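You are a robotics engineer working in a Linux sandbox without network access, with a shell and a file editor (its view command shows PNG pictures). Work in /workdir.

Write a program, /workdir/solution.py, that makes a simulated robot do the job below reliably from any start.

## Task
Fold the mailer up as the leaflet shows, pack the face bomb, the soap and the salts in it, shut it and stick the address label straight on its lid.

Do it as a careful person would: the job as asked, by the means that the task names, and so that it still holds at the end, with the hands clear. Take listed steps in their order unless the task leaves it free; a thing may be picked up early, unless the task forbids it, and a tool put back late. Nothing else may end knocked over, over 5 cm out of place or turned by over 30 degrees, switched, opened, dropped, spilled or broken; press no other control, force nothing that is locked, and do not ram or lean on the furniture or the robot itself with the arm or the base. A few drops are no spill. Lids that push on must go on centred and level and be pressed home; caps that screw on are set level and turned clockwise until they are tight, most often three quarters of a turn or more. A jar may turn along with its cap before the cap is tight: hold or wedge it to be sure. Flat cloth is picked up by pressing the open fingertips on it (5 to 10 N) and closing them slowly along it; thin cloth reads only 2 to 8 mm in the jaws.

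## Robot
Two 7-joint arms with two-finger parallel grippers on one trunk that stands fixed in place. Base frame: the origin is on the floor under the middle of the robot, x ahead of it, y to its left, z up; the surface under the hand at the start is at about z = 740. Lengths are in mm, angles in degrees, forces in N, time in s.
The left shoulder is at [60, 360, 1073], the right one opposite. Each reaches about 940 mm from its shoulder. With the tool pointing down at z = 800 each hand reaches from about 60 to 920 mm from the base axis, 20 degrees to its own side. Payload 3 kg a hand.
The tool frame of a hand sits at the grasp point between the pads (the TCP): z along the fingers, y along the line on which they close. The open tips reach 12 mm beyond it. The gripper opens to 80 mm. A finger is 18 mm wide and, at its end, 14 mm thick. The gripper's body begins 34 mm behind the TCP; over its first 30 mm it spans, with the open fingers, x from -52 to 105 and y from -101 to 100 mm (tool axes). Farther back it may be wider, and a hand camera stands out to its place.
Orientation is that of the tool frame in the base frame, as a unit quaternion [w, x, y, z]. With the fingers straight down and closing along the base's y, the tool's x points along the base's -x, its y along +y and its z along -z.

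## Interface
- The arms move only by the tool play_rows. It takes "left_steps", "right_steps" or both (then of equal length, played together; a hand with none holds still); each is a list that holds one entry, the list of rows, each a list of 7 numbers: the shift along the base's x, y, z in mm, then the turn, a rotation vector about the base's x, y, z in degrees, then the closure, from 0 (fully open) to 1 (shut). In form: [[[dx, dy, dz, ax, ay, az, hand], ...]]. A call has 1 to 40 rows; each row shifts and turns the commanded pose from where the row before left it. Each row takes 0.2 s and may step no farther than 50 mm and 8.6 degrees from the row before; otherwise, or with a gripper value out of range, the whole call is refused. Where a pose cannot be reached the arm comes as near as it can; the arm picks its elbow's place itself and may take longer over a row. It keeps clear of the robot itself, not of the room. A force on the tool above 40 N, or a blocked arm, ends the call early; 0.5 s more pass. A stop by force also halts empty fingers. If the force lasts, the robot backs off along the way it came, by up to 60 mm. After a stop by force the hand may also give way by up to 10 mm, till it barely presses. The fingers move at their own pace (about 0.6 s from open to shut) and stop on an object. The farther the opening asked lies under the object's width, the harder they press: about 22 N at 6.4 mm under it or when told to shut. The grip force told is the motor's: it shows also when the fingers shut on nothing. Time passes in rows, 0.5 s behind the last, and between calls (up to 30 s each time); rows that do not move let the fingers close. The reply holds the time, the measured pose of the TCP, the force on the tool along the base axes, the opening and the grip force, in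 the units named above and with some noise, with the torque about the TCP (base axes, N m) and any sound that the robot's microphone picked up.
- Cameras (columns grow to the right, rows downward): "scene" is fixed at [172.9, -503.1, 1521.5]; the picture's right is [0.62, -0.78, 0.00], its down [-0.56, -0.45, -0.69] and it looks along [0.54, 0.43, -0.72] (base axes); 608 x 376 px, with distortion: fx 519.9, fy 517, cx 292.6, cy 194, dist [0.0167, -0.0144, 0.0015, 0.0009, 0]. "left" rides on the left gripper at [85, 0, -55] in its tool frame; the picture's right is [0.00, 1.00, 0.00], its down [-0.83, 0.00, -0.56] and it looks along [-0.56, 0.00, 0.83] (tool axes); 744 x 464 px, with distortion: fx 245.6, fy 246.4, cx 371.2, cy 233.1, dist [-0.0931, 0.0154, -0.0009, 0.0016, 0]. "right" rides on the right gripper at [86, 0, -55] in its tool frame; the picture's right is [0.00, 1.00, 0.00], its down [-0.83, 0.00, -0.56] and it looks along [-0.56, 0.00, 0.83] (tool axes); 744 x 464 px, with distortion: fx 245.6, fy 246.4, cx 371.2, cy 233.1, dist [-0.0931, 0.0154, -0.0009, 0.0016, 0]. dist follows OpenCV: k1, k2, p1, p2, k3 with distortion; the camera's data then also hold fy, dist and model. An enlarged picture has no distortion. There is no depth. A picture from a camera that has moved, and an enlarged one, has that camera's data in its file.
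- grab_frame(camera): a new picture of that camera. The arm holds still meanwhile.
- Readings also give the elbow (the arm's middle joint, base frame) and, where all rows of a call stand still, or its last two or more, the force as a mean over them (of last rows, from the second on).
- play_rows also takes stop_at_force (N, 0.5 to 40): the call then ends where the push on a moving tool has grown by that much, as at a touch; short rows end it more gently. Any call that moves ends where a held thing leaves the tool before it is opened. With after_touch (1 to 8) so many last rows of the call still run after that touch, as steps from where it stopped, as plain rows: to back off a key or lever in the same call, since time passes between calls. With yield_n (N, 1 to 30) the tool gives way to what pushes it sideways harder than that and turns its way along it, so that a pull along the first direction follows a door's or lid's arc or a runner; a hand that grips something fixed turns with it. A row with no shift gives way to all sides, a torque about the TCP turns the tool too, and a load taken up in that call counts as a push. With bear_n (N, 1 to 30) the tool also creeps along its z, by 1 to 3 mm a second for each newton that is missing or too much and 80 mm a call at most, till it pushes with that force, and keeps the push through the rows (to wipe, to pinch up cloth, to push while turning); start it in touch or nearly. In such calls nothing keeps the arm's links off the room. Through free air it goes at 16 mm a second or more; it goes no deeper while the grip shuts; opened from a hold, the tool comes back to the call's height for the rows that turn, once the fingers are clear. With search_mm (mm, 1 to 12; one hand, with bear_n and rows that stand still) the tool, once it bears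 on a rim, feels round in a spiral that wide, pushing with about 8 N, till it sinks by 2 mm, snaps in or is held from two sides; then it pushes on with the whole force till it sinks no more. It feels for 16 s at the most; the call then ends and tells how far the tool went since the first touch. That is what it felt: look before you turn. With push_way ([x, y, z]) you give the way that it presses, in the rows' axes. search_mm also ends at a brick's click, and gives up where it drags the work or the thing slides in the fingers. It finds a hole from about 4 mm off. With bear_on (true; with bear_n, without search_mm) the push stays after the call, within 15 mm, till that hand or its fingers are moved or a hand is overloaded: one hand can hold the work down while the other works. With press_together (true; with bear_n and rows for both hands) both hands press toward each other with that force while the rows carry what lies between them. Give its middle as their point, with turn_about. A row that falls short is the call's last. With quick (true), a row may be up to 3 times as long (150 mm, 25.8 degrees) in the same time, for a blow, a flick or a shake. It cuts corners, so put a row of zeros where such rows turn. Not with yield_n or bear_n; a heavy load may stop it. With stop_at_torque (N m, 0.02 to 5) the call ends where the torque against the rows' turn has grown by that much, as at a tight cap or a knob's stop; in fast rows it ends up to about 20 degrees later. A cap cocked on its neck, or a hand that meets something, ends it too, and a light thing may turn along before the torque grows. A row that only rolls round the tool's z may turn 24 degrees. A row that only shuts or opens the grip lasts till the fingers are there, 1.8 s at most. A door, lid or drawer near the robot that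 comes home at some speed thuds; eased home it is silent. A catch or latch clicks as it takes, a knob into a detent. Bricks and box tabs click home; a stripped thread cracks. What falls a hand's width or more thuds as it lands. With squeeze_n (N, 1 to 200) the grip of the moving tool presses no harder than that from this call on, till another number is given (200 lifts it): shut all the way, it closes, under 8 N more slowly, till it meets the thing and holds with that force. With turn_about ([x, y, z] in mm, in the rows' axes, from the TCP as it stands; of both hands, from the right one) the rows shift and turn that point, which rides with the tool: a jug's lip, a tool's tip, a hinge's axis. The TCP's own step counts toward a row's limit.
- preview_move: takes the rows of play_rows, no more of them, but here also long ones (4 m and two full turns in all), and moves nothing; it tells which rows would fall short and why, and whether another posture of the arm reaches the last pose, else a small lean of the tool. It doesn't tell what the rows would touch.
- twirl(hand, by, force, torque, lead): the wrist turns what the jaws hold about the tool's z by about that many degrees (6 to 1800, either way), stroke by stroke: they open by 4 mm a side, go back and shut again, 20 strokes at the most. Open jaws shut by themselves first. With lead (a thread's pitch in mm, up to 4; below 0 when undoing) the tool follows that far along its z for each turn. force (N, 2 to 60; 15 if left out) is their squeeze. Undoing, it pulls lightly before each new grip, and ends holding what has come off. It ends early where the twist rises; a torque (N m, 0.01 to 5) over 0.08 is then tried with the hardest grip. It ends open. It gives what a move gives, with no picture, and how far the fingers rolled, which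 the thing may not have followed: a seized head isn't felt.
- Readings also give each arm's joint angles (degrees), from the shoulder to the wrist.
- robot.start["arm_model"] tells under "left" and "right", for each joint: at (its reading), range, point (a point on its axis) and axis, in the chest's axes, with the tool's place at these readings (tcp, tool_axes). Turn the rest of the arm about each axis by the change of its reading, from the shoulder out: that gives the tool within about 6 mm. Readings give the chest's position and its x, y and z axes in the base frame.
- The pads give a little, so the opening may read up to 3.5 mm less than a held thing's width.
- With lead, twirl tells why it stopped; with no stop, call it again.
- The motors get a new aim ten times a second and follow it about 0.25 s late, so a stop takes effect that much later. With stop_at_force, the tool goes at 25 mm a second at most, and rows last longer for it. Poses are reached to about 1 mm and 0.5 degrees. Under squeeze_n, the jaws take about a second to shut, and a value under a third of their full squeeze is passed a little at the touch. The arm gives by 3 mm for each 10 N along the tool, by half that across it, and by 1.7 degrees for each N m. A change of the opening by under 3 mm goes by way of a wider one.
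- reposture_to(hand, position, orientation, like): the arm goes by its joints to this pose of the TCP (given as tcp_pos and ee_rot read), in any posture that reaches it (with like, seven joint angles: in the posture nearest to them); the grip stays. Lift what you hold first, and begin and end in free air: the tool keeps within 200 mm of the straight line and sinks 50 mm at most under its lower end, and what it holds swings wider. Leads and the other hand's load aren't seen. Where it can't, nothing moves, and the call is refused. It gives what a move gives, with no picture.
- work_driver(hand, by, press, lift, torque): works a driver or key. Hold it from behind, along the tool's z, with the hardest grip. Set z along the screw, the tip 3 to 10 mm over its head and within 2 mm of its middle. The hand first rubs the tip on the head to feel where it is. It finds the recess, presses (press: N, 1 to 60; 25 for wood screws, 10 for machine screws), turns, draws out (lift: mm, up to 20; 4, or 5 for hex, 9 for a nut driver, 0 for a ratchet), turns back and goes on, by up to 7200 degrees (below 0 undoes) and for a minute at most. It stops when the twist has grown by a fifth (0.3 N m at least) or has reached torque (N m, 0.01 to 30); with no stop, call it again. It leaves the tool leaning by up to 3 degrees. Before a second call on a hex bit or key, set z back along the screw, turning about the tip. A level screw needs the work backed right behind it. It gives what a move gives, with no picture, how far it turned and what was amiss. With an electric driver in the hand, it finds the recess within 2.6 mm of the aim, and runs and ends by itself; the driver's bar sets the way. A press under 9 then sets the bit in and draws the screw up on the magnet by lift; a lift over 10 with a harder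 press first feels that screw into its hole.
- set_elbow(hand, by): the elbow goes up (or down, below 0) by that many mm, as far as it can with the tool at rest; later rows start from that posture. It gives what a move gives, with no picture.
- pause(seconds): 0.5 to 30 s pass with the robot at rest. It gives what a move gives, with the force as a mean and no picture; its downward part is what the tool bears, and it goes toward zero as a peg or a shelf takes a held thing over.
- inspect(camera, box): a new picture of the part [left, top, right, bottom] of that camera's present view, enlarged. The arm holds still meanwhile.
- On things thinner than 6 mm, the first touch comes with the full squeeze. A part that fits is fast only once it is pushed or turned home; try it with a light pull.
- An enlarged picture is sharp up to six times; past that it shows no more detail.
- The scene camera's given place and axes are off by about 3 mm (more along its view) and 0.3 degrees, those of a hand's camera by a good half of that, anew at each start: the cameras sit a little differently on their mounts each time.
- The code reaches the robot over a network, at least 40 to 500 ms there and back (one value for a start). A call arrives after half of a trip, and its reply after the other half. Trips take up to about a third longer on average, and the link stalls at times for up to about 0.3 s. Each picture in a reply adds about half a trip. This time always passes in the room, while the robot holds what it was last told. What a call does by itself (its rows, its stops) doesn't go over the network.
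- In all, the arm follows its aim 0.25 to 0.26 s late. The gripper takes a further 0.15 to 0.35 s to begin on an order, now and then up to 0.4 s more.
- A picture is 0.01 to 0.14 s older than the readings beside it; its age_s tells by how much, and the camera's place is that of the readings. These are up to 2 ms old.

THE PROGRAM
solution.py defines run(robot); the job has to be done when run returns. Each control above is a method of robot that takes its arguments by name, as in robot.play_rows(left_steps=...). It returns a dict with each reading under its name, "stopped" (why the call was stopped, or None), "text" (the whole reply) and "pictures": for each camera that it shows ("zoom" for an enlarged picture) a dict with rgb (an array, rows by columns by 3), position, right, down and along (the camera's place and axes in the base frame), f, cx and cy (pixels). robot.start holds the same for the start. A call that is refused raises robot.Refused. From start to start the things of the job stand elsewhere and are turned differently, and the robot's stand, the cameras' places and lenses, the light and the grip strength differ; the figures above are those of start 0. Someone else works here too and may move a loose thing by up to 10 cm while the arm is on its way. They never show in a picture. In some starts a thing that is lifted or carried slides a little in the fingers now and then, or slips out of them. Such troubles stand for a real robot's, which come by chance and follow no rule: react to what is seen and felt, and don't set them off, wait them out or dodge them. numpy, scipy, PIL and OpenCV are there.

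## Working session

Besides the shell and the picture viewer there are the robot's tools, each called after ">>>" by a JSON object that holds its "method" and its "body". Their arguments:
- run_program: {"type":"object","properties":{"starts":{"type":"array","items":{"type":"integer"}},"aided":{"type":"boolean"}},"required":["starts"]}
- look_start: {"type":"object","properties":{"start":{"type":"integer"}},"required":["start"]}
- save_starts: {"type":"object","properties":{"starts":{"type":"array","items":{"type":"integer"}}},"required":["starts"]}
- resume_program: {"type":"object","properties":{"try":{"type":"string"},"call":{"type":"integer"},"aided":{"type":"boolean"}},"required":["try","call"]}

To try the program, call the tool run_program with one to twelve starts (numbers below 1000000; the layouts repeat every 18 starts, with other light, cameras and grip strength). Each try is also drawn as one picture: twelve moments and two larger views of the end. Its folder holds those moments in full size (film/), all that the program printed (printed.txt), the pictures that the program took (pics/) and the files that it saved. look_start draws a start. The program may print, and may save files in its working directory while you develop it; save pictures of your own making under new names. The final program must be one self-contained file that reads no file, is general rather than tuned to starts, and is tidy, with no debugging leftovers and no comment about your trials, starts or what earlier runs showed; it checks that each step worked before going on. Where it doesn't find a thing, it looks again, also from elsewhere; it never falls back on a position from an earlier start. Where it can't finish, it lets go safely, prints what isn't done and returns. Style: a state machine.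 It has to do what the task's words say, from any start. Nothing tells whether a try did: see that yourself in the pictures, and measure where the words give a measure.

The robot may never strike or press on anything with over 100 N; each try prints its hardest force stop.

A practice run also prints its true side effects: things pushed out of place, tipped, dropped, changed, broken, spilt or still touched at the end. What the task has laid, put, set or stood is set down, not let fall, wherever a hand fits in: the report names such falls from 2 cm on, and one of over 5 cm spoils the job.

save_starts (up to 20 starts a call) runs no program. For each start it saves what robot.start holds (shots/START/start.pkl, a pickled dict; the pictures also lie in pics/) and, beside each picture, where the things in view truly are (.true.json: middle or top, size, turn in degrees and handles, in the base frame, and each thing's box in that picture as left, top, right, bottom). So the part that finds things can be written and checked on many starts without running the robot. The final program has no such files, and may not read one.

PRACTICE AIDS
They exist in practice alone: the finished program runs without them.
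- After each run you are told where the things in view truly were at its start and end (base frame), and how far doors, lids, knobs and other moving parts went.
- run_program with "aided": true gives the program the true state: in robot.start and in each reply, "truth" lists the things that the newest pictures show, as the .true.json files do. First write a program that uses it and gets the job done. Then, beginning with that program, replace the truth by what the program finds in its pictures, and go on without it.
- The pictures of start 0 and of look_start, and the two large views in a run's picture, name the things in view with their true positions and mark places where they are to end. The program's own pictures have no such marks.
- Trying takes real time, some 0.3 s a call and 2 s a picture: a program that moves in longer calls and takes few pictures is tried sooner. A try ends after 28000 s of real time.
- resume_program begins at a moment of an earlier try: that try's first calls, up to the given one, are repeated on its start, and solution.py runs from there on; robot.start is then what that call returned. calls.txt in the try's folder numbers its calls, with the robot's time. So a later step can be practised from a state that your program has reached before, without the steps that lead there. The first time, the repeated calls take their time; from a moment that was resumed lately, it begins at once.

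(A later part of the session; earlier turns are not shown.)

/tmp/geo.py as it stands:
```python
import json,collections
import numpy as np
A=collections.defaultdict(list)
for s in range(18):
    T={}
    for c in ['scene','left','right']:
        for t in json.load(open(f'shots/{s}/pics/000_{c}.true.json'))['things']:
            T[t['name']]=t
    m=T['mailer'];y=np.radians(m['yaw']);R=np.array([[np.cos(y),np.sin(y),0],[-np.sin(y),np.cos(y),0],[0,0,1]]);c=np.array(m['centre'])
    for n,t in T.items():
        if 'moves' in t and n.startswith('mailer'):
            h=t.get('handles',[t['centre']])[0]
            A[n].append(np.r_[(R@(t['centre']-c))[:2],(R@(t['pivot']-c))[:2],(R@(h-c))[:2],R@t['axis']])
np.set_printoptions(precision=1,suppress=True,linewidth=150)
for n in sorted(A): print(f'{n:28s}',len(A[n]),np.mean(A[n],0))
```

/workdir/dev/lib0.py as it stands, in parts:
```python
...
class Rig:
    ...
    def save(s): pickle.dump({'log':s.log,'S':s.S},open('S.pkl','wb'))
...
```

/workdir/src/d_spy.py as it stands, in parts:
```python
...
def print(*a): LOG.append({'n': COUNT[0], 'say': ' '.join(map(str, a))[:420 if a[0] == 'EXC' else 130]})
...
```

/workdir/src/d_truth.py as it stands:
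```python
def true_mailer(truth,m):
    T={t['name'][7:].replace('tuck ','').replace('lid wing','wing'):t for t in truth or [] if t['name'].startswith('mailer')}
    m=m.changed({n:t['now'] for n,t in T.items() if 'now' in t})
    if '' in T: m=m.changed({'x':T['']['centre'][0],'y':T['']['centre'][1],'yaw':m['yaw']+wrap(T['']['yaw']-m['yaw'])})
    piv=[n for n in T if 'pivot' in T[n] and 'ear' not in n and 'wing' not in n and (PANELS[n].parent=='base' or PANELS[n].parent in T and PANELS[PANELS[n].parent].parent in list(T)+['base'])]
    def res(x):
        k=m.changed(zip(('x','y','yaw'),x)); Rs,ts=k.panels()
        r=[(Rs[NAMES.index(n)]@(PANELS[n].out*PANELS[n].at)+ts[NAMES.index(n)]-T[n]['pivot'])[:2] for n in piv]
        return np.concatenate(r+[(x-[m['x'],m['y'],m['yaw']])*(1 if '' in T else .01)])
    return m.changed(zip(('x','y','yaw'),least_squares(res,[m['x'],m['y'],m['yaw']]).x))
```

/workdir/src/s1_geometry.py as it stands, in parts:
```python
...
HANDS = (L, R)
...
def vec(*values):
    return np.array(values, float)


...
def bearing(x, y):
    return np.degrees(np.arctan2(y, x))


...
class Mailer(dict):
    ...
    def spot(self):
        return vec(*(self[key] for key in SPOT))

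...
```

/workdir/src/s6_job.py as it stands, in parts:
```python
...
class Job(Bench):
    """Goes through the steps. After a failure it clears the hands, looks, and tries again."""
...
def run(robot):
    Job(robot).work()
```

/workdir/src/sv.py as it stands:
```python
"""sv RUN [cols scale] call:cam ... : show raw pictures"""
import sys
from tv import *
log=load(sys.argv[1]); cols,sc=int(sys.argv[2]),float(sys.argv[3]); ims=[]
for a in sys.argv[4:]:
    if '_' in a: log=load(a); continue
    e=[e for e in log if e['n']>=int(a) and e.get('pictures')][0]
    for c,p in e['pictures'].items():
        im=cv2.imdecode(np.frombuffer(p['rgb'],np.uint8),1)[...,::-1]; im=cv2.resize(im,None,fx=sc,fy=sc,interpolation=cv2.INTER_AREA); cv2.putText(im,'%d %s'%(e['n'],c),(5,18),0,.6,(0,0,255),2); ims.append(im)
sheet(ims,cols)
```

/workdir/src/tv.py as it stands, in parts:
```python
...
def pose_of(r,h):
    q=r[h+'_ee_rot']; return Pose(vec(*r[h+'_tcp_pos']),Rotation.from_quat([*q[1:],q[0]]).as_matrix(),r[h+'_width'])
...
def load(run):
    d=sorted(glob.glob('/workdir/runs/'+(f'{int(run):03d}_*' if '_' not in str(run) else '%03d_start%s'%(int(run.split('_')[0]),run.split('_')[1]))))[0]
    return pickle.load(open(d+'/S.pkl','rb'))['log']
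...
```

```bash
cd /workdir; echo 100; ./lg 69_100 126 134; echo 103; ./lg 69_103 117 146; ls runs/069_start100 runs/069_start100/film
```

```text
100
   seen (548,-22,266) (-0.1,0.5,-0.3) B=87 lid=12 flap=0 beL=-8 beR=-8
!126 == right ears
127 inch L(-61,-55,34)(0,0,3)w3 R(152,-66,230)w80 B=86
128 inch L(25,-58,35)w3 M(100,-21,-16)
   seen (519,-120,249) (0.3,-0.3,-0.4)
132 ears L(-63,-57,34)w3 R(163,38,73)w80  stopped in row 11 (right hand): limit at 51 N
133 ears R(163,38,73)(2,-0,4)w80
134 ears R(164,40,73)w80  stopped in row 3 (right hand): limit at 48 N
!134 right ears: stopped in row 3 (right hand): the force on the tool passed its limit at 48 N
!134 == recover
103
   seen (546,-125,261) (0.6,-0.5,-0.3) F=87 feL=-12 feR=-12
!117 == back crease
118 wall L(2,-6,104)w70 R(70,239,100)
119 wall L(-0,-7,14)w70
120 ress L(1,-7,3.7)(1,-1,7)w70
121 ress L(1,-7,3.6)(-2,-3,15)w70
122 ress L(1,-7,3.5)(-3,-4,20)w70
124 edge R(50,283,4.6)
125 edge L(1,-7,3.5)(-1,-4,18)w70 R(50,278,1.4)(-1,5,2)
126 edge R(51,276,21)(0,5,0) B=3 lid=4
127 wall R(152,199,222) B=16
128 ease L(2,-8,117)w70 M(-1,2,-0)
   seen (546,-125,261) (-2.2,-0.2,-0.2) B=17 rock=0 lid=9 flap=2
!132 == back wall
133 wall L(-175,-1,15)w66 R(200,189,224)
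134 ress L(-174,-0,5)(-1,-3,11)w66
135 ress L(-174,-0,5.0)(-3,-2,22)w66
136 ress L(-174,-0,4.9)(-4,-3,27)w66
137 ress L(-174,-0,5.0)(1,-0,28)w66
138 wall R(0,-42,165)
139 wall R(0,-13,40)
141 wall R(192,92,115)
142 ease L(-172,0,95)w66 M(-2,-1,0)
   seen (558,-126,261) (10.5,-2.5,-0.2) B=-22 lid=45 flap=-16 beL=10 beR=10
!146 back wall: the back wall stands at -22 degrees
!146 == recover
runs/069_start100:
S.pkl
calls.txt
film
film.png
pics
printed.txt
solution.py

runs/069_start100/film:
00_0s.png
01_21s.png
02_37s.png
03_60s.png
04_80s.png
05_99s.png
06_122s.png
07_159s.png
08_191s.png
09_259s.png
10_313s.png
11_350s.png
```

```bash
cd /workdir; echo 102; ./lg 69_102 166 230
```

```text
102
   seen (530,-130,267) (-0.1,-0.5,-0.2) B=75 beL=91 feL=91 lid=7
!166 == left wall
167 wall L(-97,14,46)(-1,0,4) B=92
169 wall L(-150,-26,101)
   seen (530,-129,267) (-0.0,-0.3,-0.2) B=88 lid=7
173 side L(-240,-4,110)
174 side L(-240,-4,61) R(71,-58,63)w3 F=80 oR=3
175 side L(-212,-4,60)(-5,1,1) R(73,-57,63)(5,-1,-1)w3 M(4,0,0) oL=3 tL=3
176 side L(-183,-4,58) R(63,-56,35)(1,-0,3)w3 F=86 oL=37 tL=10 iL=9
177 wall L(-96,4,24)(1,0,2)w60 oL=89 tL=95 iL=50
178 wall L(-96,4,18)(-2,1,17)w11 R(63,-56,35)(-2,1,3)w3 tL=70 iL=108
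179 wall L(-95,4,18)(-6,-3,27)w11
180 wall L(-96,4,18)(1,2,25)w11
181 wall L(-95,4,18)(-1,-0,25)w11
187 wall L(-171,-39,141)
!187 left wall: the tabs of the left inner wall have not clicked
!187 == recover
188 back_off:650 L(-171,-40,226)
   seen (531,-127,267) (0.3,0.6,-0.3) B=86 lid=7 oL=64 tL=24 iL=-26
!191 == left wall
192 side L(-242,-6,107) R(66,-56,35)(1,-0,4)w3
193 side L(-243,-4,57) R(73,-58,63)w3 M(4,1,-0) F=84
194 side L(-210,-5,58) M(4,0,0)
195 side L(-183,-5,58) R(67,-56,35)(0,0,3)w3 M(2,0,1)
196 wall L(-94,3,23)w60 M(2,0,1) F=86
197 wall L(-93,2,16)(0,-1,16)w10 tL=87 iL=93 click, click
198 wall L(-93,1,16)(0,1,23)w10 iL=91
199 wall L(-170,-41,139) M(2,-0,0)
   seen (531,-130,267) (-0.1,-1.2,-0.4) B=86 oL=90 lid=7
!203 == right wall
204 let_go:799 R(192,-71,130)w34
   seen (531,-129,267) (0.1,-0.2,-0.2)
209 inch L(-61,-55,35)(2,-1,4)w3
210 inch L(-92,-34,35)(-0,1,2)w3 M(-27,17,-5)
   seen (549,-103,262) (-0.2,-0.0,0.0)
214 side L(-60,-56,35)(-1,-1,3)w3 R(242,-4,109)
215 side L(-68,-58,64)w2 R(240,-4,60) M(-8,1,1) oR=-0
216 side R(211,-3,59) M(-9,1,1)
217 side L(-62,-55,51)w2 R(187,-2,59) M(-3,2,-0)  stopped in row 17 (left hand): limit at 43 N
218 side L(-62,-55,50)(-5,-2,29)w2 M(-3,2,-0)
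219 side R(180,-5,61) M(-3,3,-0)
220 wall L(-61,-54,47)(-4,-3,28)w3 R(94,2,24)w60 M(-3,3,0)
221 wall R(94,1,11)w9 M(-2,3,-0)
222 wall L(-60,-54,47)(-2,1,27)w3 R(94,2,6)(0,3,12)w9 M(-2,3,-0)
223 wall L(-60,-52,47)(-0,6,26)w3 R(93,4,4.0)(1,2,23)w9 M(-2,2,0) F=89
224 wall M(-2,2,0)
225 wall M(-3,2,0)
226 wall R(93,4,3.8)(0,1,27)w9 M(-3,2,0)
227 wall L(-60,-53,47)(-1,4,26)w3 M(-3,2,0)
228 wall R(93,4,3.8)(-0,1,25)w9 M(-3,2,0)
229 wall R(93,4,3.8)(0,-2,27)w9 M(-3,2,0)
230 wall L(-60,-55,47)(-3,-3,26)w3 R(170,-42,142) M(-2,1,0)
!230 right wall: the tabs of the right inner wall have not clicked
!230 == recover
```

```bash
cd /workdir; ls runs/069_start102/film runs/069_start103/film; python3 -c "
from PIL import Image
import glob
fs=['runs/069_start100/film/09_259s.png','runs/069_start100/film/11_350s.png']+sorted(glob.glob('runs/069_start102/film/*'))[7:9]
ims=[Image.open(f).convert('RGB') for f in fs]
print([i.size for i in ims])
w,h=ims[0].size
M=Image.new('RGB',(2*w,2*h))
for k,i in enumerate(ims): M.paste(i,((k%2)*w,(k//2)*h))
M.save('pics/m.png')
"; sed -n '210,222p' runs/069_start102/calls.txt | cut -c1-100
```

```text
runs/069_start102/film:
00_0s.png
01_28s.png
02_66s.png
03_90s.png
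04_158s.png
05_208s.png
06_311s.png
07_400s.png
08_565s.png
09_707s.png
10_930s.png
11_983s.png

runs/069_start103/film:
00_0s.png
01_22s.png
02_47s.png
03_73s.png
04_98s.png
05_141s.png
06_173s.png
07_227s.png
08_288s.png
09_375s.png
10_471s.png
11_567s.png
[(640, 400), (640, 400), (640, 400), (640, 400)]
210 584.6 s play_rows
211 585.5 s play_rows
212 585.8 s grab_frame
213 586.1 s grab_frame
214 588.3 s play_rows
215 592.2 s play_rows
216 594.1 s play_rows
217 598.1 s play_rows
218 599.4 s play_rows
219 600.9 s play_rows
220 608.5 s play_rows
221 613.0 s play_rows
222 619.2 s play_rows
```

View /workdir/pics/m.png

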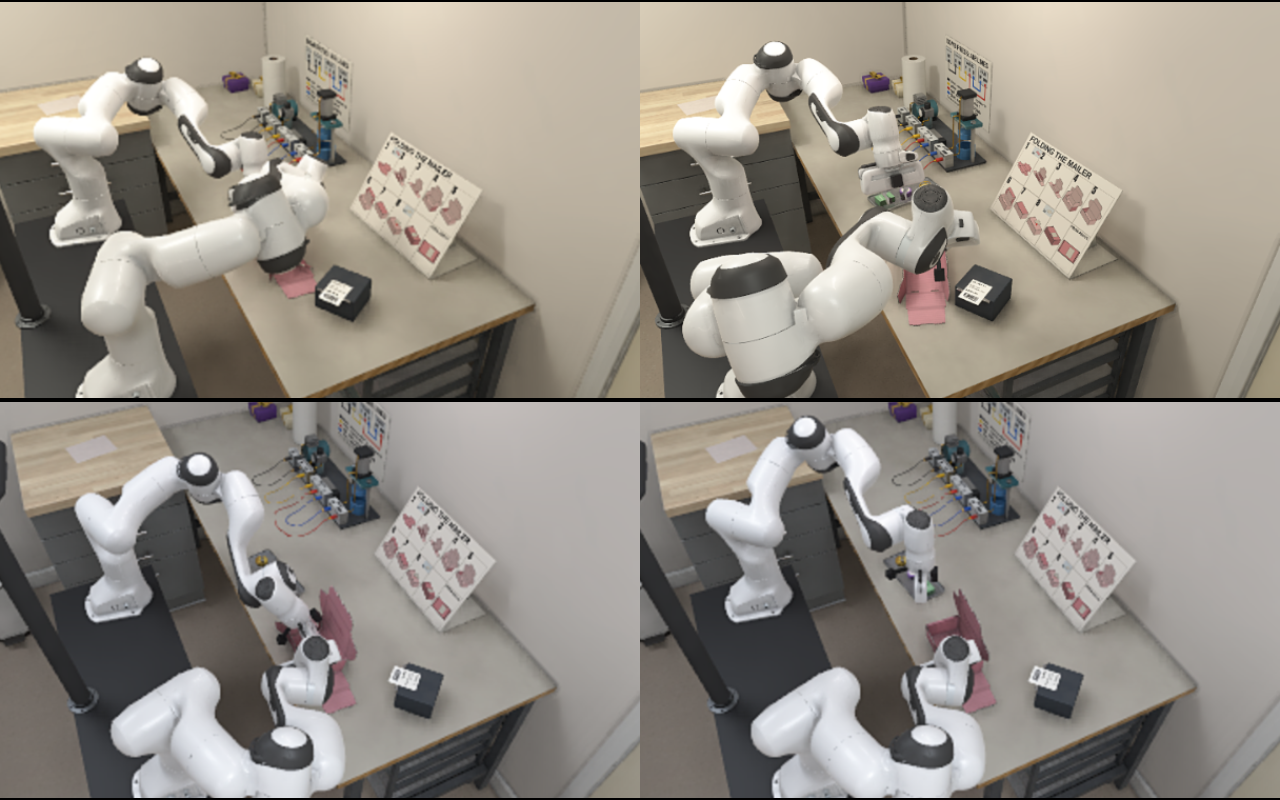

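```bash
cd /workdir/src; cat tv.py | head -50; cat t6.py; sed -n 1,80p ../dev/geo.py; cat dry.py
```

```text
"""dev helpers for vision tests"""
import pickle,glob,time
for f in('s1_geometry','s2_vision'): exec(open('/workdir/src/%s.py'%f).read())
np.set_printoptions(precision=1,suppress=True,linewidth=170)
exec(open('/workdir/src/d_truth.py').read())
def pose_of(r,h):
    q=r[h+'_ee_rot']; return Pose(vec(*r[h+'_tcp_pos']),Rotation.from_quat([*q[1:],q[0]]).as_matrix(),r[h+'_width'])
def draw(view,m,reach=3,sc=1.5):
    im=cv2.resize(view.picture['rgb'][...,::-1],None,fx=sc,fy=sc,interpolation=cv2.INTER_CUBIC)
    hid=cv2.resize(view.hidden,None,fx=sc,fy=sc)>.5; im[hid]=im[hid]*.7+vec(60,0,0)
    e=find_edges(view,m,reach); P=view.project(rim_points(m)[0][e.rim]+e.offset)
    for p,ok in zip(P,e.found): cv2.circle(im,tuple(np.int32(((p+.5)*sc-.5)*16)),20,(0,255,0) if ok else (255,0,0),-1,cv2.LINE_AA,4)
    return im
def sheet(ims,cols,name='/workdir/pics/m.png'):
    h=max(i.shape[0] for i in ims); w=max(i.shape[1] for i in ims); out=np.zeros((h*-(-len(ims)//cols),w*cols,3),np.uint8)
    for k,i in enumerate(ims): out[k//cols*h:k//cols*h+i.shape[0],k%cols*w:k%cols*w+i.shape[1]]=i
    cv2.imwrite(name,out)
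def load(run):
    d=sorted(glob.glob('/workdir/runs/'+(f'{int(run):03d}_*' if '_' not in str(run) else '%03d_start%s'%(int(run.split('_')[0]),run.split('_')[1]))))[0]
    return pickle.load(open(d+'/S.pkl','rb'))['log']
def views_of(log,mounts=True):
    """call number -> (camera, view, entry)"""
    out={}
    for e in log:
        if 'left_tcp_pos' in e: last=e
        if e.get('call') in('grab_frame','inspect'):
            for c,p in e['pictures'].items():
                out[e['n']]=(c,lambda p=p,c=c,e=e,last=last:View(dict(p,rgb=cv2.imdecode(np.frombuffer(p['rgb'],np.uint8),1)),e['mounts'].get(c,np.zeros(6)).copy()*mounts,[pose_of(last,h) for h in HANDS]),e)
    return out
def things(log,upto=1e9):
    return {t['name']:t for e in log if e['n']<=upto for t in e.get('truth') or []}
from dry import *
import io,contextlib
sys.path.append('../dev'); import geo
for spot in((545,-9,-96),(521,-127,-97),(510,-150,-104),(521,127,-83)):
    r=[x for x in record(*spot) if x[0]=='front wall']; s=''
    for sw in(55,65,75):
        with contextlib.redirect_stdout(io.StringIO()): a=np.array(simulate(r,sw)[('front wall',R)])
        s+=' | j4 %.0f j5 %.0f j6 %.0f j7 %.0f %.0f d%.0f'%(a[:,3].max(),a[:,4].min(),a[:,5].min(),a[:,6].min(),a[:,6].max(),a[:,8].min())
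    print(spot,s)
F=Frame(*spot); loc=lambda p:(F.local(p.place),F.axes.T@p.axes,p.width); cur={}
for n,k,ps in r:
    cur.update(ps)
    if R in ps:
        t=geo.near(loc(cur[R]),{},6,loc(cur[L]))
        t=' '.join(x for x in t.split() if 'OTHER' in x or x[0]!='f')
        if t: print(F.local(cur[R].point(TIP)),t)
"""local geometry: blank panels, hand SDF, clearance, drawing"""
import numpy as np, cv2
from scipy.spatial.transform import Rotation as Rot
def V(*a): return np.array(a,float)
def rot(ax,deg):
    a={'x':(1,0,0),'y':(0,1,0),'z':(0,0,1)}[ax] if isinstance(ax,str) else ax
    a=np.array(a,float); return Rot.from_rotvec(a/np.linalg.norm(a)*np.radians(deg)).as_matrix()
def rect(u0,u1,v0,v1): return [(u0,v0),(u1,v0),(u1,v1),(u0,v1)]
PAN={'base':(None,None,0,rect(-98.2,98.2,-54,54)),
 'front':('base',(0,-1),54,rect(-95,95,-112,-54)),'back':('base',(0,1),54,rect(-95,95,54,112)),
 'lid':('back',(0,1),112,rect(-87,87,112,216.5)),
 'flap':('lid',(0,1),216.5,[(-82.5,216.5),(82.5,216.5),(82.5,248),(77,262),(62.5,268),(-62.5,268),(-77,262),(-82.5,248)])}
for s,n in((1,'R'),(-1,'L')):
    m=lambda P,t=1:[(s*u,t*v) for u,v in P]
    ear=[(95,57),(141,57),(145,61),(144.5,94),(119,108),(95,110)]
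    PAN['fe'+n]=('front',(s,0),95,m(ear,-1)); PAN['be'+n]=('back',(s,0),95,m(ear))
    PAN['wing'+n]=('lid',(s,0),87,m([(87,115),(95,116),(103,119),(111,125),(120,134),(129,147),(136,159),(136,193),(87,210)]))
    PAN['out'+n]=('base',(s,0),98.2,m(rect(98.2,156.2,-55.5,55.5)))
    PAN['top'+n]=('out'+n,(s,0),156.2,m(rect(156.2,163,-51.5,51.5)))
    PAN['in'+n]=('top'+n,(s,0),163,m(rect(163,219,-48.3,48.3)))
def places(A):
    T={}
    for n,(p,d,h,_) in PAN.items():
        if p is None: T[n]=(np.eye(3),V(0,0,1.5)); continue
        R=rot((d[1],-d[0],0),A.get(n,0)); c=V(d[0]*h,d[1]*h,0); Rp,tp=T[p]
        T[n]=(Rp@R,tp+Rp@(c-R@c))
    return T
def _samp(P,st=3):
    P=np.array(P,'f'); g=[(u,v) for u in np.arange(P[:,0].min(),P[:,0].max(),st) for v in np.arange(P[:,1].min(),P[:,1].max(),st) if cv2.pointPolygonTest(P,(float(u),float(v)),False)>0]
    for a,b in zip(P,np.roll(P,-1,0)): g+=list(np.linspace(a,b,int(np.linalg.norm(a-b)/1.5)+2))
    return np.c_[np.array(g),np.zeros(len(g))]
SAMP={n:_samp(p[3]) for n,p in PAN.items()}
def cloud(A): return {n:SAMP[n]@R.T+t for n,(R,t) in places(A).items()}
from scipy.spatial import ConvexHull
import itertools,functools
def box(x,y,z): return list(itertools.product(x,y,z))
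def cyl(r,z): return [(r*np.cos(t),r*np.sin(t),k) for t in np.arange(12)*np.pi/6 for k in z]
@functools.lru_cache(None)
def parts(w):
    P={'body':box((-20,20),(-101,101),(-34,))+box((-24,24),(-101,101),(-45,-90))+box((-31,31),(-40,40),(-64,-105)),
       'bbox':box((-52,-30),(-17,17),(-45,-80)),
       'cam':[(x,y,z) for y in(-13,13) for x,z in((99,-49),(113,-69),(92,-83),(78,-63))],
       'stub':box((-60,-15),(15,75),(-112,-145)),'brk':box((30,92),(-12,12),(-66,-84)),'l7':cyl(45,(-105,-160)),'l6':cyl(55,(-160,-270))}
    for s in(1,-1): P['f%+d'%s]=[(x,s*(w/2+y),z) for x in(-8.7,8.7) for y,z in((0,12.2),(14,12.2),(26,-23),(26,-34),(0,-34))]
    return {k:(np.array(p,float),np.unique(ConvexHull(p).equations.round(5),axis=0)) for k,p in P.items()}
def orient(head,pitch=0,roll=0): return rot('z',head)@rot('y',pitch)@rot('x',-roll)@np.diag([1.,-1,-1])
def pose(u,v,z,head,pitch=0,roll=0,w=0,at=(0,0,12.2)):
    R=orient(head,pitch,roll); return V(u,v,z)-R@V(*at),R,w
def sd(H,pts):
    q=(pts-H[0])@H[1]; return {k:(q@E[:,:3].T+E[:,3]).max(1).min() for k,(_,E) in parts(round(H[2])).items()}
def hpts(H):
    out=[]
    for P,_ in parts(round(H[2])).values():
        i,j=np.triu_indices(len(P),1); out+=[P[i]*t+P[j]*(1-t) for t in np.linspace(0,1,9)]
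    return np.vstack(out)@H[1].T+H[0]
def near(H,A,lim=8,other=None):
    out=[]
    for n,c in cloud(A).items(): out+=[(d-1.5,k,n) for k,d in sd(H,c).items() if d-1.5<lim]
    for k,(P,_) in parts(round(H[2])).items():
        z=(P@H[1].T+H[0])[:,2].min()
        if z<lim: out.append((z,k,'table'))
    if other is not None: out+=[(d,k,'OTHER') for k,d in sd(H,hpts(other)).items() if d<lim+10]
    return ' '.join('%s/%s=%.0f'%(k,n,d) for d,k,n in sorted(out))
def draw(A,Hs,views=((0,0),(90,0),(0,90)),sc=.9,size=400):
    ims=[]
    for az,el in views:
        R=rot('x',el-90)@rot('z',-az); im=np.full((size,size,3),255,np.uint8)
        px=lambda P:(((P-V(0,0,80))@R.T)[:,:2]*V(sc,-sc)+size/2).astype(np.int32)
        for n,(Rn,t) in places(A).items(): cv2.polylines(im,[px(np.c_[PAN[n][3],np.zeros(len(PAN[n][3]))]@Rn.T+t)],True,(120,60,230))
        for H,c in zip(Hs,itertools.cycle([(200,0,0),(0,140,0),(0,0,0)])):
            for P,_ in parts(round(H[2])).values(): cv2.polylines(im,[cv2.convexHull(px(P@H[1].T+H[0]))],True,c)
        ims.append(im)
    return np.hstack(ims)
def j6(H,M=(548,-18,-97),sh=-360):
    Rm=rot('z',M[2]); z=Rm@H[1][:,2]; P=V(M[0],M[1],740)+Rm@H[0]-207*z; S=V(60,sh,1073)
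    n=S-P; n-=z*(n@z); W=P+88*n/np.linalg.norm(n)-S; d=np.linalg.norm(W)
    return np.degrees(np.arccos(W@z/d)-np.arccos(min(1,(392.8**2+d*d-326.6**2)/(2*392.8*d))))-12.1,d
def softclr(H,C,skip):
    m=[]
    for n,c in C:
"""dry run: record the commanded poses of all steps; simulate the arm's differential IK"""
import pickle,glob,sys
for f in sorted(glob.glob('/workdir/src/s[0-9]*.py')): exec(open(f).read())
np.set_printoptions(precision=0,suppress=True,linewidth=170)
AM=pickle.load(open('/workdir/shots/17/start.pkl','rb'))['arm_model']
def fk(h,q):
    m=AM[h]; P=np.array(m['point']+[m['tcp']],float); A=np.array(m['axis'],float); T=np.array(m['tool_axes'],float)
    for i in range(7):
        Q=rot(unit(A[i]),q[i]-m['at'][i]); P[i+1:]=(P[i+1:]-P[i])@Q.T+P[i]; A[i+1:]=A[i+1:]@Q.T; T=T@Q.T
    return P+[0,0,1073],A,T.T
def swivel(h,P):
    a=unit(P[4]-P[1]); up=unit(Z-a*a[2]); e=P[3]-P[1]; return bearing(e@up,e@np.cross(a,up)*SIDE[h])
def track(h,q,pose,sw=None):
    q=np.array(q,float)
    for _ in range(60):
        P,A,T=fk(h,q); e=np.r_[(pose.place-P[7])/1000,cv2.Rodrigues(pose.axes@T.T)[0][:,0]]
        ds=0 if sw is None else sw-swivel(h,P)
        if np.abs(e).max()<1e-3 and abs(ds)<1: break
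        J=np.r_[np.cross(A,(P[7]-P[:7])/1000).T,A.T]; d=np.degrees(J.T@np.linalg.solve(J@J.T+1e-4*np.eye(6),e))
        if ds:
            n=np.linalg.svd(J)[2][-1]; g=(swivel(h,fk(h,q+.1*n)[0])-swivel(h,P))*10; d+=n*np.clip(ds/g,-10,10)
        q+=d*min(1,12/np.abs(d).max())
    return q
def record(x,y,yaw,feeder=(620,-420,-90),goods=(560,280,-81)):
    REC=[]; st=['']
    class A(Arms):
        def __init__(s): s.aim={h:ROOM(520,-200*SIDE[h],300,180) for h in HANDS}; s.robot=None
        clicks=property(lambda s:1,lambda s,v:None)
        def pose(s,h): return s.aim[h].grip(30 if st[0] in GOODS else 3)
        def force(s,h): return job.mailer.frame().shift(0,{'front wall':-7.5,'back crease':4.5}.get(st[0],0),24*st[0].endswith('t wall'))
        def view(s,c): return type('V',(),{'onto':lambda *a:0})()
        def pause(s,t): pass
        def park(s,poses):
            for h,p in poses.items(): s.aim[h]=p; REC.append((st[0],'park',{h:p}))
        def press(s,h,p,*a,**k): s.move(h,p)
        def move_both(s,ways,speed=240,spin=42,**k):
            rows={h:s.rows(h,[w for w in way if isinstance(w,Pose)],200,42) for h,way in ways.items()}
            for i in range(max(map(len,rows.values()))): REC.append((st[0],'row',{h:r[min(i,len(r)-1)] for h,r in rows.items()}))
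            s.aim.update({h:r[-1] for h,r in rows.items()}); return True
    g=globals(); old=g['Arms']; g['Arms']=lambda r:A(); job=Job(None); g['Arms']=old; g['pinpoint']=lambda v,l,r:r
    job.measure=lambda *a,**k:None; job.better_spot=lambda *a:None
    job.mailer=Mailer(x=x,y=y,yaw=yaw); job.feeder=Frame(*feeder); job.tray=Frame(*goods); job.goods={n:Frame(*goods) for n in GOODS}
    for n in list(STEPS)[2:]:
        st[0]=n
        try: STEPS[n].action(job,*STEPS[n].arguments)
        except Exception as e: print('dry',n,repr(e))
    return REC
def seg(a,b,c,d):
    t=np.linspace(0,1,8)[:,None]; return np.linalg.norm((a+t*(b-a))[:,None]-(c+t*(d-c)),axis=2).min()
def simulate(REC,sw):
    q={}; out={}
    for n,kind,ps in REC:
        for h,p in ps.items():
            s=SIDE[h]; q[h]=track(h,[-70,60,95,140,-60,60,0],p,sw) if kind=='park' else track(h,q[h],p)
            if kind=='park' and n=='front wall' and len(out)==0: print(h,q[h])
            P=fk(h,q[h])[0]; row=[*q[h],P[3,2],0]
            if len(q)==2:
                O=fk(OTHER[h],q[OTHER[h]])[0]; S=lambda P:[(P[3],P[4]),(P[4],P[6]-1.07*(P[7]-P[6])),(P[6]-1.07*(P[7]-P[6]),P[6])]
                row[-1]=min(seg(*a,*b) for a in S(P) for b in S(O)); out.setdefault((n,h),[]).append(row)
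    return out
if __name__=='__main__':
  RECS=[record(*a) for a in((545,0,-93),(521,-127,-97),(545,90,-86))]
  for sw in map(float,sys.argv[1:]):
    outs=[simulate(r,sw) for r in RECS]; print('swivel',sw,' j2max j4max |j5| j6min j7 elbowz arm')
    for n in list(STEPS)[2:]:
        s='%-12s'%n
        for h in HANDS:
            a=np.array(sum((o.get((n,h),[]) for o in outs),[]))
            s+='| %3.0f %3.0f %3.0f %3.0f %4.0f..%4.0f %4.0f %3.0f '%(a[:,1].max(),a[:,3].max(),np.abs(a[:,4]).max(),a[:,5].min(),a[:,6].min(),a[:,6].max(),a[:,7].min(),a[:,8].min()) if len(a) else '|'+' '*37
        print(s)
```

```bash
cd /workdir/src; cat > t8.py <<'E'
import pickle,glob,sys,json
for f in sorted(glob.glob('/workdir/src/s[0-9]*.py')): exec(open(f).read())
np.set_printoptions(precision=0,suppress=True,linewidth=170)
def state(run,name):
    d=glob.glob('/workdir/runs/%03d_start%s'%(int(run.split('_')[0]),run.split('_')[1]))[0]
    e=[e for e in pickle.load(open(d+'/S.pkl','rb'))['states'] if e['state']==name][0]
    j=Job.__new__(Job); j.__dict__.update(eval(e['job'])); return j
def layout(n):
    T={}
    for f in glob.glob('/workdir/shots/%d/pics/*.true.json'%n):
        d=json.load(open(f))
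        for t in (d if isinstance(d,list) else d['things']): T[t['name']]=t
    return T
if __name__=='__main__':
    j=state('69_100','right ears'); print(j.feeder.origin,j.feeder.yaw,j.tray.origin,j.tray.yaw,j.mailer.spot())
    T=layout(10); print({k:(v.get('centre'),v.get('yaw'),v.get('size')) for k,v in T.items() if not k.startswith('mailer ')})
E
python3 t8.py
```

```text
[ 572. -340.  740.] 300.0 [628. 293. 740.] -171.55573647356175 [548. -22. 266.]
{'mailer': ([537.0, -73.0, 741.0], -106.0, [196.0, 108.0, 3.0]), 'face bomb': ([715.0, 305.0, 756.0], 40.0, [46.0, 46.0, 23.0]), 'soap': ([631.0, 293.0, 754.0], 98.0, [44.0, 44.0, 20.0]), 'salts': ([547.0, 281.0, 755.0], 98.0, [40.0, 60.0, 22.0]), 'address label': ([576.0, -341.0, 815.0], -57.0, [60.0, 80.0, 0.0]), 'order pan': ([631.0, 293.0, 745.0], 98.0, [115.0, 260.0, 11.0]), 'label feeder': ([612.0, -318.0, 777.0], -57.0, [120.0, 118.0, 75.0])}
```

```bash
cd /workdir; sed -n '130,200p' runs/069_start103/calls.txt | awk '{printf "%s:%s ",$1,$2}'; cd src; python3 sv.py 69_103 2 0.8 130 131 145 146
```

```text
130:265.3 131:265.4 132:265.8 133:272.3 134:274.6 135:276.4 136:277.8 137:279.1 138:288.1 139:292.3 140:313.0 141:316.4 142:318.8 143:321.5 144:322.3 145:322.5 146:322.8 147:337.8 148:338.7 149:338.8 150:339.1 151:345.3 152:347.5 153:349.6 154:350.8 155:352.0 156:354.3 157:356.4 158:357.2 159:358.3 160:361.9 161:364.9 162:367.9 163:369.0 164:369.1 165:369.4 166:375.4 167:377.7 168:379.7 169:381.2 170:382.4 171:383.6 172:392.8 173:397.1 174:417.7 175:421.9 176:425.1 177:427.8 178:428.7 179:428.9 180:429.1 181:443.0 182:443.9 183:444.0 184:444.3 185:450.6 186:452.8 187:454.8 188:456.1 189:457.3 190:458.5 191:466.9 192:471.2 193:492.0 194:496.2 195:498.6 196:502.0 197:503.0 198:503.1 199:503.4 200:508.6 
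```

View /workdir/pics/m.png

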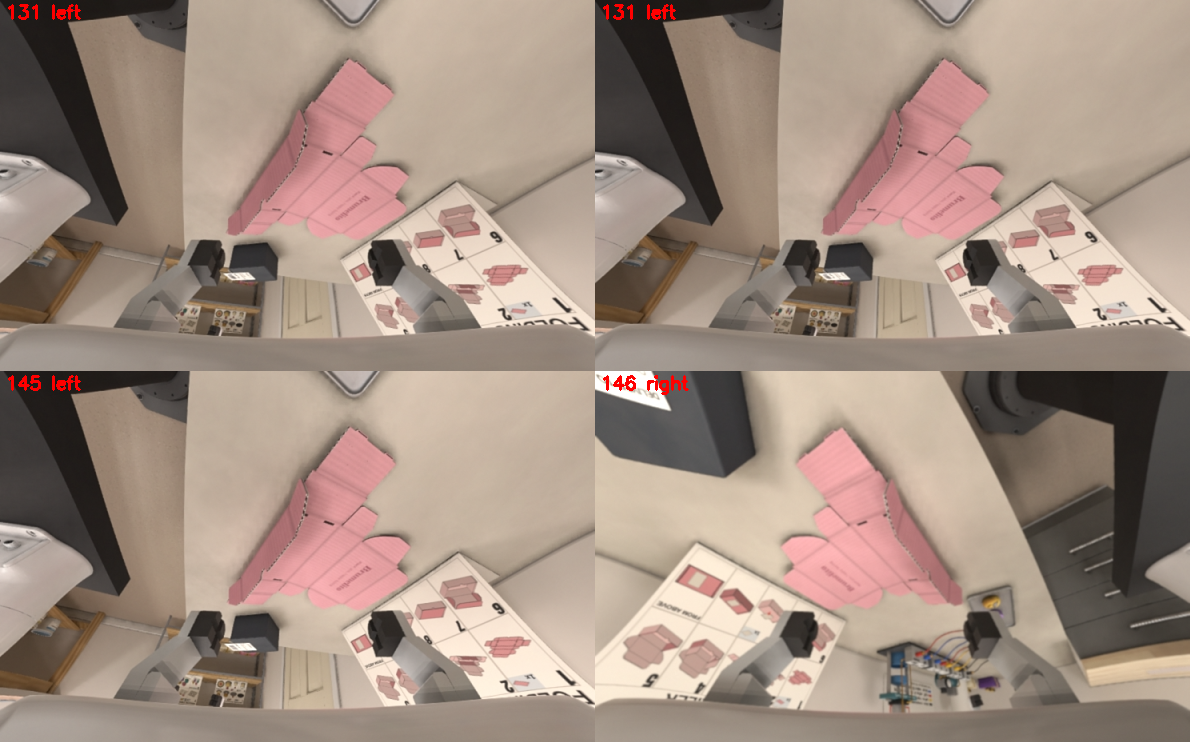

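```bash
cd /workdir; ./lg 69_102 230 309 | grep -e side -e seen; echo; ./lg 69_101 149 196 | grep -e side -e click; cd src; python3 - <<'E'
from tv import *
log=load('69_102')
for e in log:
    if e['n'] in (213,214,215,216,217,218,220) and e.get('truth'):
        print(e['n'],[(t['name'][7:],t.get('centre') if t['name']=='mailer' else t.get('pivot'),t.get('tilt'),t.get('now')) for t in e['truth'] if t['name'] in('mailer','mailer front wall','mailer right inner wall','mailer right outer wall')], e.get('left_finger_force'))
print([k for k in log[5].keys()])
E
```

```text
   seen (550,-101,262) (-0.5,-0.1,0.1) B=85 lid=7 oR=0 tR=-1 iR=1
235 side R(239,-3,109)
236 side L(-66,-59,64)w3 R(240,-3,60) M(-5,-0,1)
237 side L(-69,-59,63)(-5,-1,-2)w3 R(211,-3,59)(5,1,1) M(-9,-0,1) oR=4 tR=6 iR=5
238 side L(-60,-55,45)(-10,-2,22)w3 R(182,-2,59)(2,0,1) M(-4,2,0) oR=15 tR=36 iR=15
   seen (552,-103,261) (0.2,-0.7,0.3) B=86 lid=7 oR=52 tR=96 iR=13
255 side R(242,-5,109)
256 side L(-68,-61,63)w3 R(240,-4,58) M(-9,-2,1) oR=51
257 side R(210,-5,58) M(-10,-2,0)
258 side L(-60,-58,44)(-5,-4,21)w3 R(182,-4,59) M(-3,-1,0)
   seen (554,-99,262) (-0.1,0.1,-0.1) B=91 lid=6 oR=8 tR=83 iR=96
275 side L(-57,-57,44)(-3,0,19)w3 R(240,-5,110) tR=104
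276 side L(-64,-61,64)w3 R(240,-5,58) M(-4,-3,-0) oR=11 iR=79
277 side R(209,-4,59) M(-4,-3,-0)
278 side L(-57,-59,43)(-4,-3,20)w3 R(182,-4,59) M(0,-3,-1)
   seen (551,-99,262) (-0.4,0.3,0.0) B=86 lid=6 oR=1 tR=87 iR=90
295 side R(239,-4,110)
296 side L(-65,-60,64)w3 R(238,-3,59) M(-5,-2,0) oR=4
297 side R(208,-4,59) M(-5,-2,1)
298 side L(-57,-58,43)(-6,-3,17)w3 R(182,-4,60)

156 side L(-240,-5,108)
157 side L(-238,-6,58) R(69,-59,62)w3 M(2,-1,0) F=80 oR=4
158 side L(-210,-4,59)(-5,1,1) R(71,-59,61)(5,-2,-1)w3 M(5,-2,0) oL=4 tL=3
159 side L(-181,-3,61)(-3,0,2) R(62,-56,37)(5,-1,7)w3 M(2,1,0) F=86 oL=24 tL=26 iL=15 oR=1
170 wall L(-170,-41,140) R(61,-56,37)(-0,1,6)w3 tL=87 click, click
183 side L(-61,-56,34)(1,-1,4)w3 R(244,-3,110)
184 side L(-69,-58,62)w3 R(243,-4,58) M(-6,-1,0)
185 side R(211,-4,58)(2,0,0) M(-7,-1,1)
186 side L(-62,-57,34)(-2,-1,4)w3 R(182,-5,58) oR=36 tR=10 iR=9
190 wall R(95,3,17)(7,-2,17)w10 tR=83 iR=96 click, click
213 [('', [550.0, -103.0, 741.0], 0, None), ('front wall', [496.0, -95.0, 741.0], None, 86.3)] None
214 [('', [549.0, -103.0, 741.0], 0, None), ('front wall', [496.0, -95.0, 741.0], None, 86.3), ('right inner wall', [526.0, -264.0, 742.0], None, 0.8)] 24.4
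215 [('', [552.0, -95.0, 751.0], 3, None), ('front wall', [499.0, -88.0, 750.0], None, 86.3), ('right inner wall', [531.0, -257.0, 758.0], None, 0.5), ('right outer wall', [539.0, -192.0, 755.0], None, -0.0)] 24.3
216 [('', [552.0, -95.0, 751.0], 3, None), ('right inner wall', [531.0, -257.0, 758.0], None, 0.5), ('front wall', [499.0, -88.0, 750.0], None, 86.3), ('right outer wall', [540.0, -192.0, 755.0], None, -0.0)] 24.1
217 [('', [552.0, -100.0, 742.0], 0, None), ('right inner wall', [528.0, -261.0, 743.0], None, 0.5), ('front wall', [498.0, -92.0, 742.0], None, 86.4), ('right outer wall', [537.0, -197.0, 743.0], None, 0.1)] 24.1
218 [('', [553.0, -100.0, 742.0], 1, None), ('right inner wall', [529.0, -261.0, 742.0], None, 0.5), ('front wall', [499.0, -92.0, 741.0], None, 86.4), ('right outer wall', [538.0, -197.0, 742.0], None, 0.1)] 24.3
220 [('', [553.0, -101.0, 742.0], 1, None), ('right outer wall', [539.0, -198.0, 742.0], None, 0.1), ('front wall', [499.0, -93.0, 741.0], None, 86.3)] 24.1
['stopped', 'text', 'clock', 'left_tcp_pos', 'left_ee_rot', 'left_force', 'left_torque', 'left_width', 'left_finger_force', 'left_joint angles', 'left_elbow', 'right_tcp_pos', 'right_ee_rot', 'right_force', 'right_torque', 'right_width', 'right_finger_force', 'right_joint angles', 'right_elbow', "left joints allow a turn about the tool's z of", "right joints allow a turn about the tool's z of", 'chest position', 'chest axes', 'truth', 'n', 'call', 'cpu', 'where', 'pictures', 'mailer', 'mounts']
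```

```bash
cd /workdir; ./lg 69_100 47 62 | grep -v ress; echo;  ./lg 69_100 76 98 | grep -v ress; echo; ./lg 69_102 82 104 | grep -v ress; echo; ./lg 69_103 92 117 | grep -v ress
```

```text
   seen (548,-23,265) (-0.3,0.0,-0.3) F=1
49 wall L(-10,17,18)w70 R(120,-140,161)
55 edge R(31,-126,2.3)
56 edge R(31,-122,0.4)
57 edge R(31,-120,0.4)(-1,-6,2)
58 edge R(31,-114,19)(1,-9,-2) M(0,2,1) F=23
59 wall L(-10,19,7)(-0,0,3)w70 R(31,-113,20) M(0,6,1) F=8 JOLT l r2
60 wall L(-10,19,6)(-1,7,24)w70 M(0,6,1)
61 wall R(31,-110,22) M(0,6,1)
62 wall M(0,6,1)
!62 front wall: the front wall has slipped off the fingers
!62 == recover

79 edge L(-10,19,7)(-1,4,24)w70 R(30,-128,0.3)
80 edge R(31,-121,1.6)
81 edge R(31,-120,1.6)(2,-3,-0)
83 edge R(31,-119,2.3)(1,-7,0)
84 edge R(30,-111,21)(0,-6,-2) F=32
85 wall R(30,-108,24)(-2,-5,-2) F=35
86 wall R(30,-105,26)(0,-5,-2) F=39
87 wall R(30,-101,28)(-0,-3,-3) F=42
88 wall R(30,-95,32)(0,-4,-2) F=48
89 wall R(32,-92,33)(2,-4,-2)
90 wall R(30,-22,26)(5,-14,19) F=146 feL=-23 feR=-23
91 wall R(30,-20,24)(2,-11,12) M(1,2,1) F=151 feL=-45 feR=-45
92 wall R(140,-130,172) M(1,2,1) F=90 feL=-23 feR=-23
93 ease L(-102,1,179)w70
   seen (552,-24,266) (-0.1,0.0,-0.2) F=90 feL=-23 feR=-22
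!98 == back crease

86 edge L(-11,19,6)(-1,1,24)w70 R(31,-127,2.8)
87 edge R(30,-121,-0.2)(1,-2,3)
89 edge R(30,-119,0.2)(2,-7,4)
90 edge R(30,-112,19)(1,-6,1) F=32 feR=6
91 wall feR=0
92 wall R(30,-106,23)(0,-4,-2) F=38
93 wall R(30,-101,27)(2,-5,-1) F=43
94 wall L(-10,19,6)(1,4,23)w70 R(29,-95,30)(1,-4,-1) F=48
95 wall R(31,-90,34)(-1,-3,-3) F=53
96 wall R(30,-21,27)(4,-14,17) F=146 feL=-25 feR=-25
97 wall R(31,-19,24)(1,-11,10) F=152 feL=-50 feR=-50
98 wall L(-11,20,6)(-2,3,22)w70 R(138,-131,170) F=91 feL=-26 feR=-26
99 ease L(-101,1,180)w70
   seen (524,-128,266) (0.1,-0.1,-0.3) F=90 feL=-26 feR=-25
!104 == back crease

97 edge R(32,-129,2.4)
98 edge R(30,-123,0.4)
99 edge R(31,-119,0.1)
100 edge R(31,-119,0.5)(3,-5,1)
102 edge R(31,-119,0.2)(-0,-7,2)
103 edge R(31,-110,20)(2,-8,1) F=35 feR=8
104 wall R(30,-107,22)(1,-5,-0)
105 wall R(31,-104,24)(0,-4,-2) F=40 feR=-0
106 wall R(30,-99,27)(2,-4,-1) F=45
107 wall R(30,-94,30)(0,-3,-2) F=50
109 wall R(30,-22,27)(2,-11,18) F=144 feL=-20 feR=-20
110 wall R(31,-21,26)(0,-8,13) M(0,2,1) F=147 feL=-28 feR=-28
111 wall R(141,-132,172) M(0,2,0) F=88 feL=-13 feR=-13
112 ease L(-101,1,181)w70 M(-0,-2,0)
   seen (546,-125,261) (0.6,-0.5,-0.3) F=87 feL=-12 feR=-12
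!117 == back crease
```

```bash
cd /workdir/src; cat t7.py; for r in 64 65 66 67 68 69; do python3 t7.py $r 2>&1 | cut -c1-330; done; ls ../runs | tail -32 | tr '\n' ' '
```

```text
import sys
from tv import *
prev={}
for e in load(sys.argv[1]):
    for t in e.get('truth') or []:
        if t['name'] in(*GOODS,'order pan','address label'):
            c=vec(*t.get('centre',t.get('top',[0,0,0])))
            if t['name'] in prev and np.abs(c-prev[t['name']]).max()>2: print(e['n'],t['name'],c,t.get('yaw'),end='; '); prev[t['name']]=c
            prev.setdefault(t['name'],c)
20 address label [ 655. -390.  818.] -110.0; 21 address label [ 657. -389.  815.] -111.0; 22 address label [ 694. -378.  815.] -130.0; 23 address label [ 705. -375.  815.] -136.0; 198 face bomb [537. 338. 756.] 129.0; 198 soap [547. 253. 754.] -173.0; 198 salts [558. 169. 755.] -173.0; 215 face bomb [538. 343. 756.] 129.0; 215 s
206 face bomb [536. 334. 756.] 129.0; 206 soap [548. 239. 754.] -172.0; 206 salts [560. 154. 755.] -171.0; 206 order pan [548. 238. 745.] -172.0; 207 face bomb [554.  39. 770.] 127.0; 208 face bomb [554.  39. 758.] 127.0; 209 face bomb [554.  41. 755.] 126.0; 218 soap [553. -49. 772.] -178.0; 219 soap [555. -50. 757.] -178.0; 22
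056_start17 057_start17 058_start17 059_start17 060_start17 061_start17 062_start17 063_start17 064_start18 064_start19 064_start20 064_start21 064_start22 064_start23 064_start24 064_start25 064_start26 065_start10 065_start12 065_start14 065_start17 066_start10 066_start12 066_start14 066_start17 067_start12 067_start17 068_start12 069_start100 069_start101 069_start102 069_start103 
```

```bash
cd /workdir/src; for r in 64_18 64_19 64_20 64_21 64_22 64_23 64_24 64_25 64_26 65_10 65_12 65_14 65_17 66_12 67_12 69_100 69_101 69_102 69_103; do echo -n "$r: "; python3 t7.py $r 2>&1 | cut -c1-260; echo; done; ./lg 67_12 14 26
```

```text
64_18: 
64_19: 
64_20: 
64_21: 
64_22: 
64_23: 
64_24: 
64_25: 
64_26: 
65_10: 
65_12: 19 address label [ 655. -390.  818.] -110.0; 21 address label [ 703. -373.  815.] -135.0; 

65_14: 
65_17: 
66_12: 20 address label [ 655. -390.  818.] -110.0; 21 address label [ 656. -389.  815.] -110.0; 22 address label [ 688. -376.  815.] -127.0; 23 address label [ 704. -373.  815.] -135.0; 

67_12: 20 address label [ 655. -390.  818.] -110.0; 21 address label [ 657. -389.  815.] -111.0; 22 address label [ 694. -378.  815.] -130.0; 23 address label [ 705. -375.  815.] -136.0; 198 face bomb [537. 338. 756.] 129.0; 198 soap [547. 253. 754.] -173.0; 198 salt

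69_100: 
69_101: 21 salts [512. 355. 755.] -169.0; 210 soap [496. 430. 754.] -169.0; 210 salts [513. 346. 755.] -169.0; 210 order pan [496. 430. 745.] -169.0; 211 face bomb [566.  43. 770.] 131.0; 212 face bomb [566.  45. 758.] 131.0; 213 face bomb [566.  48. 755.] 131.0; 222 

69_102: 20 address label [ 656. -391.  820.] -110.0; 21 address label [ 655. -390.  815.] -110.0; 22 address label [ 689. -376.  815.] -128.0; 23 address label [ 709. -371.  815.] -138.0; 

69_103: 23 face bomb [484. 173. 756.] -73.0; 23 soap [506. 255. 754.] -15.0; 23 salts [528. 337. 755.] -15.0; 24 face bomb [489. 178. 756.] -71.0; 24 soap [509. 261. 754.] -13.0; 24 salts [528. 344. 755.] -13.0; 133 order pan [509. 261. 745.] -13.0; 
bash: ./lg: No such file or directory
```

```bash
cd /workdir/src; python3 - <<'E'
from tv import *
for r,name in(('69_102','label feeder'),('69_103','soap'),('69_101','salts')):
  print(r)
  for e in load(r):
    if 14<=e['n']<=24 and 'left_tcp_pos' in e:
        T={t['name']:t for t in e.get('truth') or []}; t=T.get(name,{})
        s=''
        for h in HANDS:
            p=pose_of(e,h); s+=' %s %s hd %.0f F%s'%(h[0],p.place.round(),bearing(*p.axes[:2,0]),vec(*e[h+'_force']).round())
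        print(e['n'],'%.0f'%e['clock'],s,t.get('centre'),t.get('yaw'),t.get('tilt'))
E
cat ../runs/069_start102/printed.txt | head
```

```text
69_102
16 23  l [793.  25. 845.] hd 49 F[-1.  0. -0.] r [ 549. -286.  846.] hd -141 F[-0.  1. -0.] None None None
19 26  l [794.  25. 759.] hd 49 F[ 0. -0. -1.] r [ 548. -286.  759.] hd -141 F[-1.  0. -1.] None None None
20 28  l [791.  22. 756.] hd 49 F[-0.  1.  0.] r [ 554. -283.  755.] hd -141 F[0. 1. 0.] None None None
21 30  l [741.  68. 755.] hd 61 F[0. 0. 0.] r [ 573. -280.  755.] hd -129 F[-0. -0.  2.] None None None
22 32  l [692.  91. 756.] hd 76 F[ 0.  0. -1.] r [ 615. -285.  754.] hd -115 F[-8.  5. -0.] None None None
23 34  l [638.  88. 755.] hd 90 F[ 0. -1.  1.] r [ 662. -297.  758.] hd -100 F[-0. -2.  0.] [738.0, -403.0, 777.0] -138.0 0
24 35  l [583.  72. 755.] hd 105 F[ 0.  0. -1.] r [ 706. -294.  757.] hd -85 F[-0. -1.  0.] [738.0, -403.0, 777.0] -138.0 0
69_103
16 22  l [506.  32. 846.] hd 74 F[-0. -0.  0.] r [ 536. -323.  846.] hd -107 F[ 0. -1. -0.] [503.0, 248.0, 754.0] -17.0 0
19 25  l [504.  32. 758.] hd 73 F[ 0.  0. -0.] r [ 537. -323.  759.] hd -107 F[ 1. -0. -0.] [503.0, 248.0, 754.0] -17.0 0
20 27  l [503.  28. 755.] hd 74 F[0. 0. 0.] r [ 539. -316.  755.] hd -107 F[ 0. -0.  0.] [503.0, 248.0, 754.0] -17.0 0
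21 28  l [546.  32. 757.] hd 61 F[ 1. -0. -0.] r [ 509. -311.  757.] hd -118 F[-0. -2. -0.] [503.0, 248.0, 754.0] -17.0 0
22 30  l [590.  26. 757.] hd 49 F[ 1. -0.  0.] r [ 481. -302.  755.] hd -131 F[ 0. -0.  0.] [503.0, 248.0, 754.0] -17.0 0
23 32  l [634.  18. 757.] hd 37 F[-1. -1.  3.] r [ 457. -279.  756.] hd -143 F[-0. -1.  0.] [506.0, 255.0, 754.0] -15.0 0
24 33  l [639.  19. 757.] hd 34 F[-0. -0.  2.] r [ 451. -270.  755.] hd -145 F[ 0. -0. -0.] [509.0, 261.0, 754.0] -13.0 0
69_101
16 26  l [715. 324. 845.] hd 63 F[-1.  0.  1.] r [516. -21. 846.] hd -107 F[1. 1. 0.] [516.0, 356.0, 755.0] -168.0 0
19 28  l [715. 323. 758.] hd 63 F[-0. -1. -0.] r [518. -22. 758.] hd -107 F[-0. -1. -1.] [516.0, 356.0, 755.0] -168.0 0
20 31  l [711. 319. 756.] hd 63 F[0. 1. 0.] r [520. -16. 756.] hd -107 F[-0.  1.  0.] [516.0, 356.0, 755.0] -168.0 0
21 32  l [686. 294. 757.] hd 74 F[0. 1. 0.] r [560. -72. 756.] hd -96 F[ 0. -0.  1.] [512.0, 355.0, 755.0] -169.0 0
22 34  l [649. 281. 757.] hd 85 F[-0.  0.  2.] r [591. -99. 756.] hd -85 F[-1. -0.  0.] [512.0, 355.0, 755.0] -169.0 0
23 37  l [608. 268. 757.] hd 95 F[1. 1. 7.] r [ 621. -116.  755.] hd -75 F[ 0. -2.  0.] [512.0, 355.0, 755.0] -169.0 0
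24 38  l [568. 249. 757.] hd 106 F[1. 1. 6.] r [ 653. -127.  756.] hd -64 F[ 0. -1.  0.] [512.0, 355.0, 755.0] -169.0 0
```

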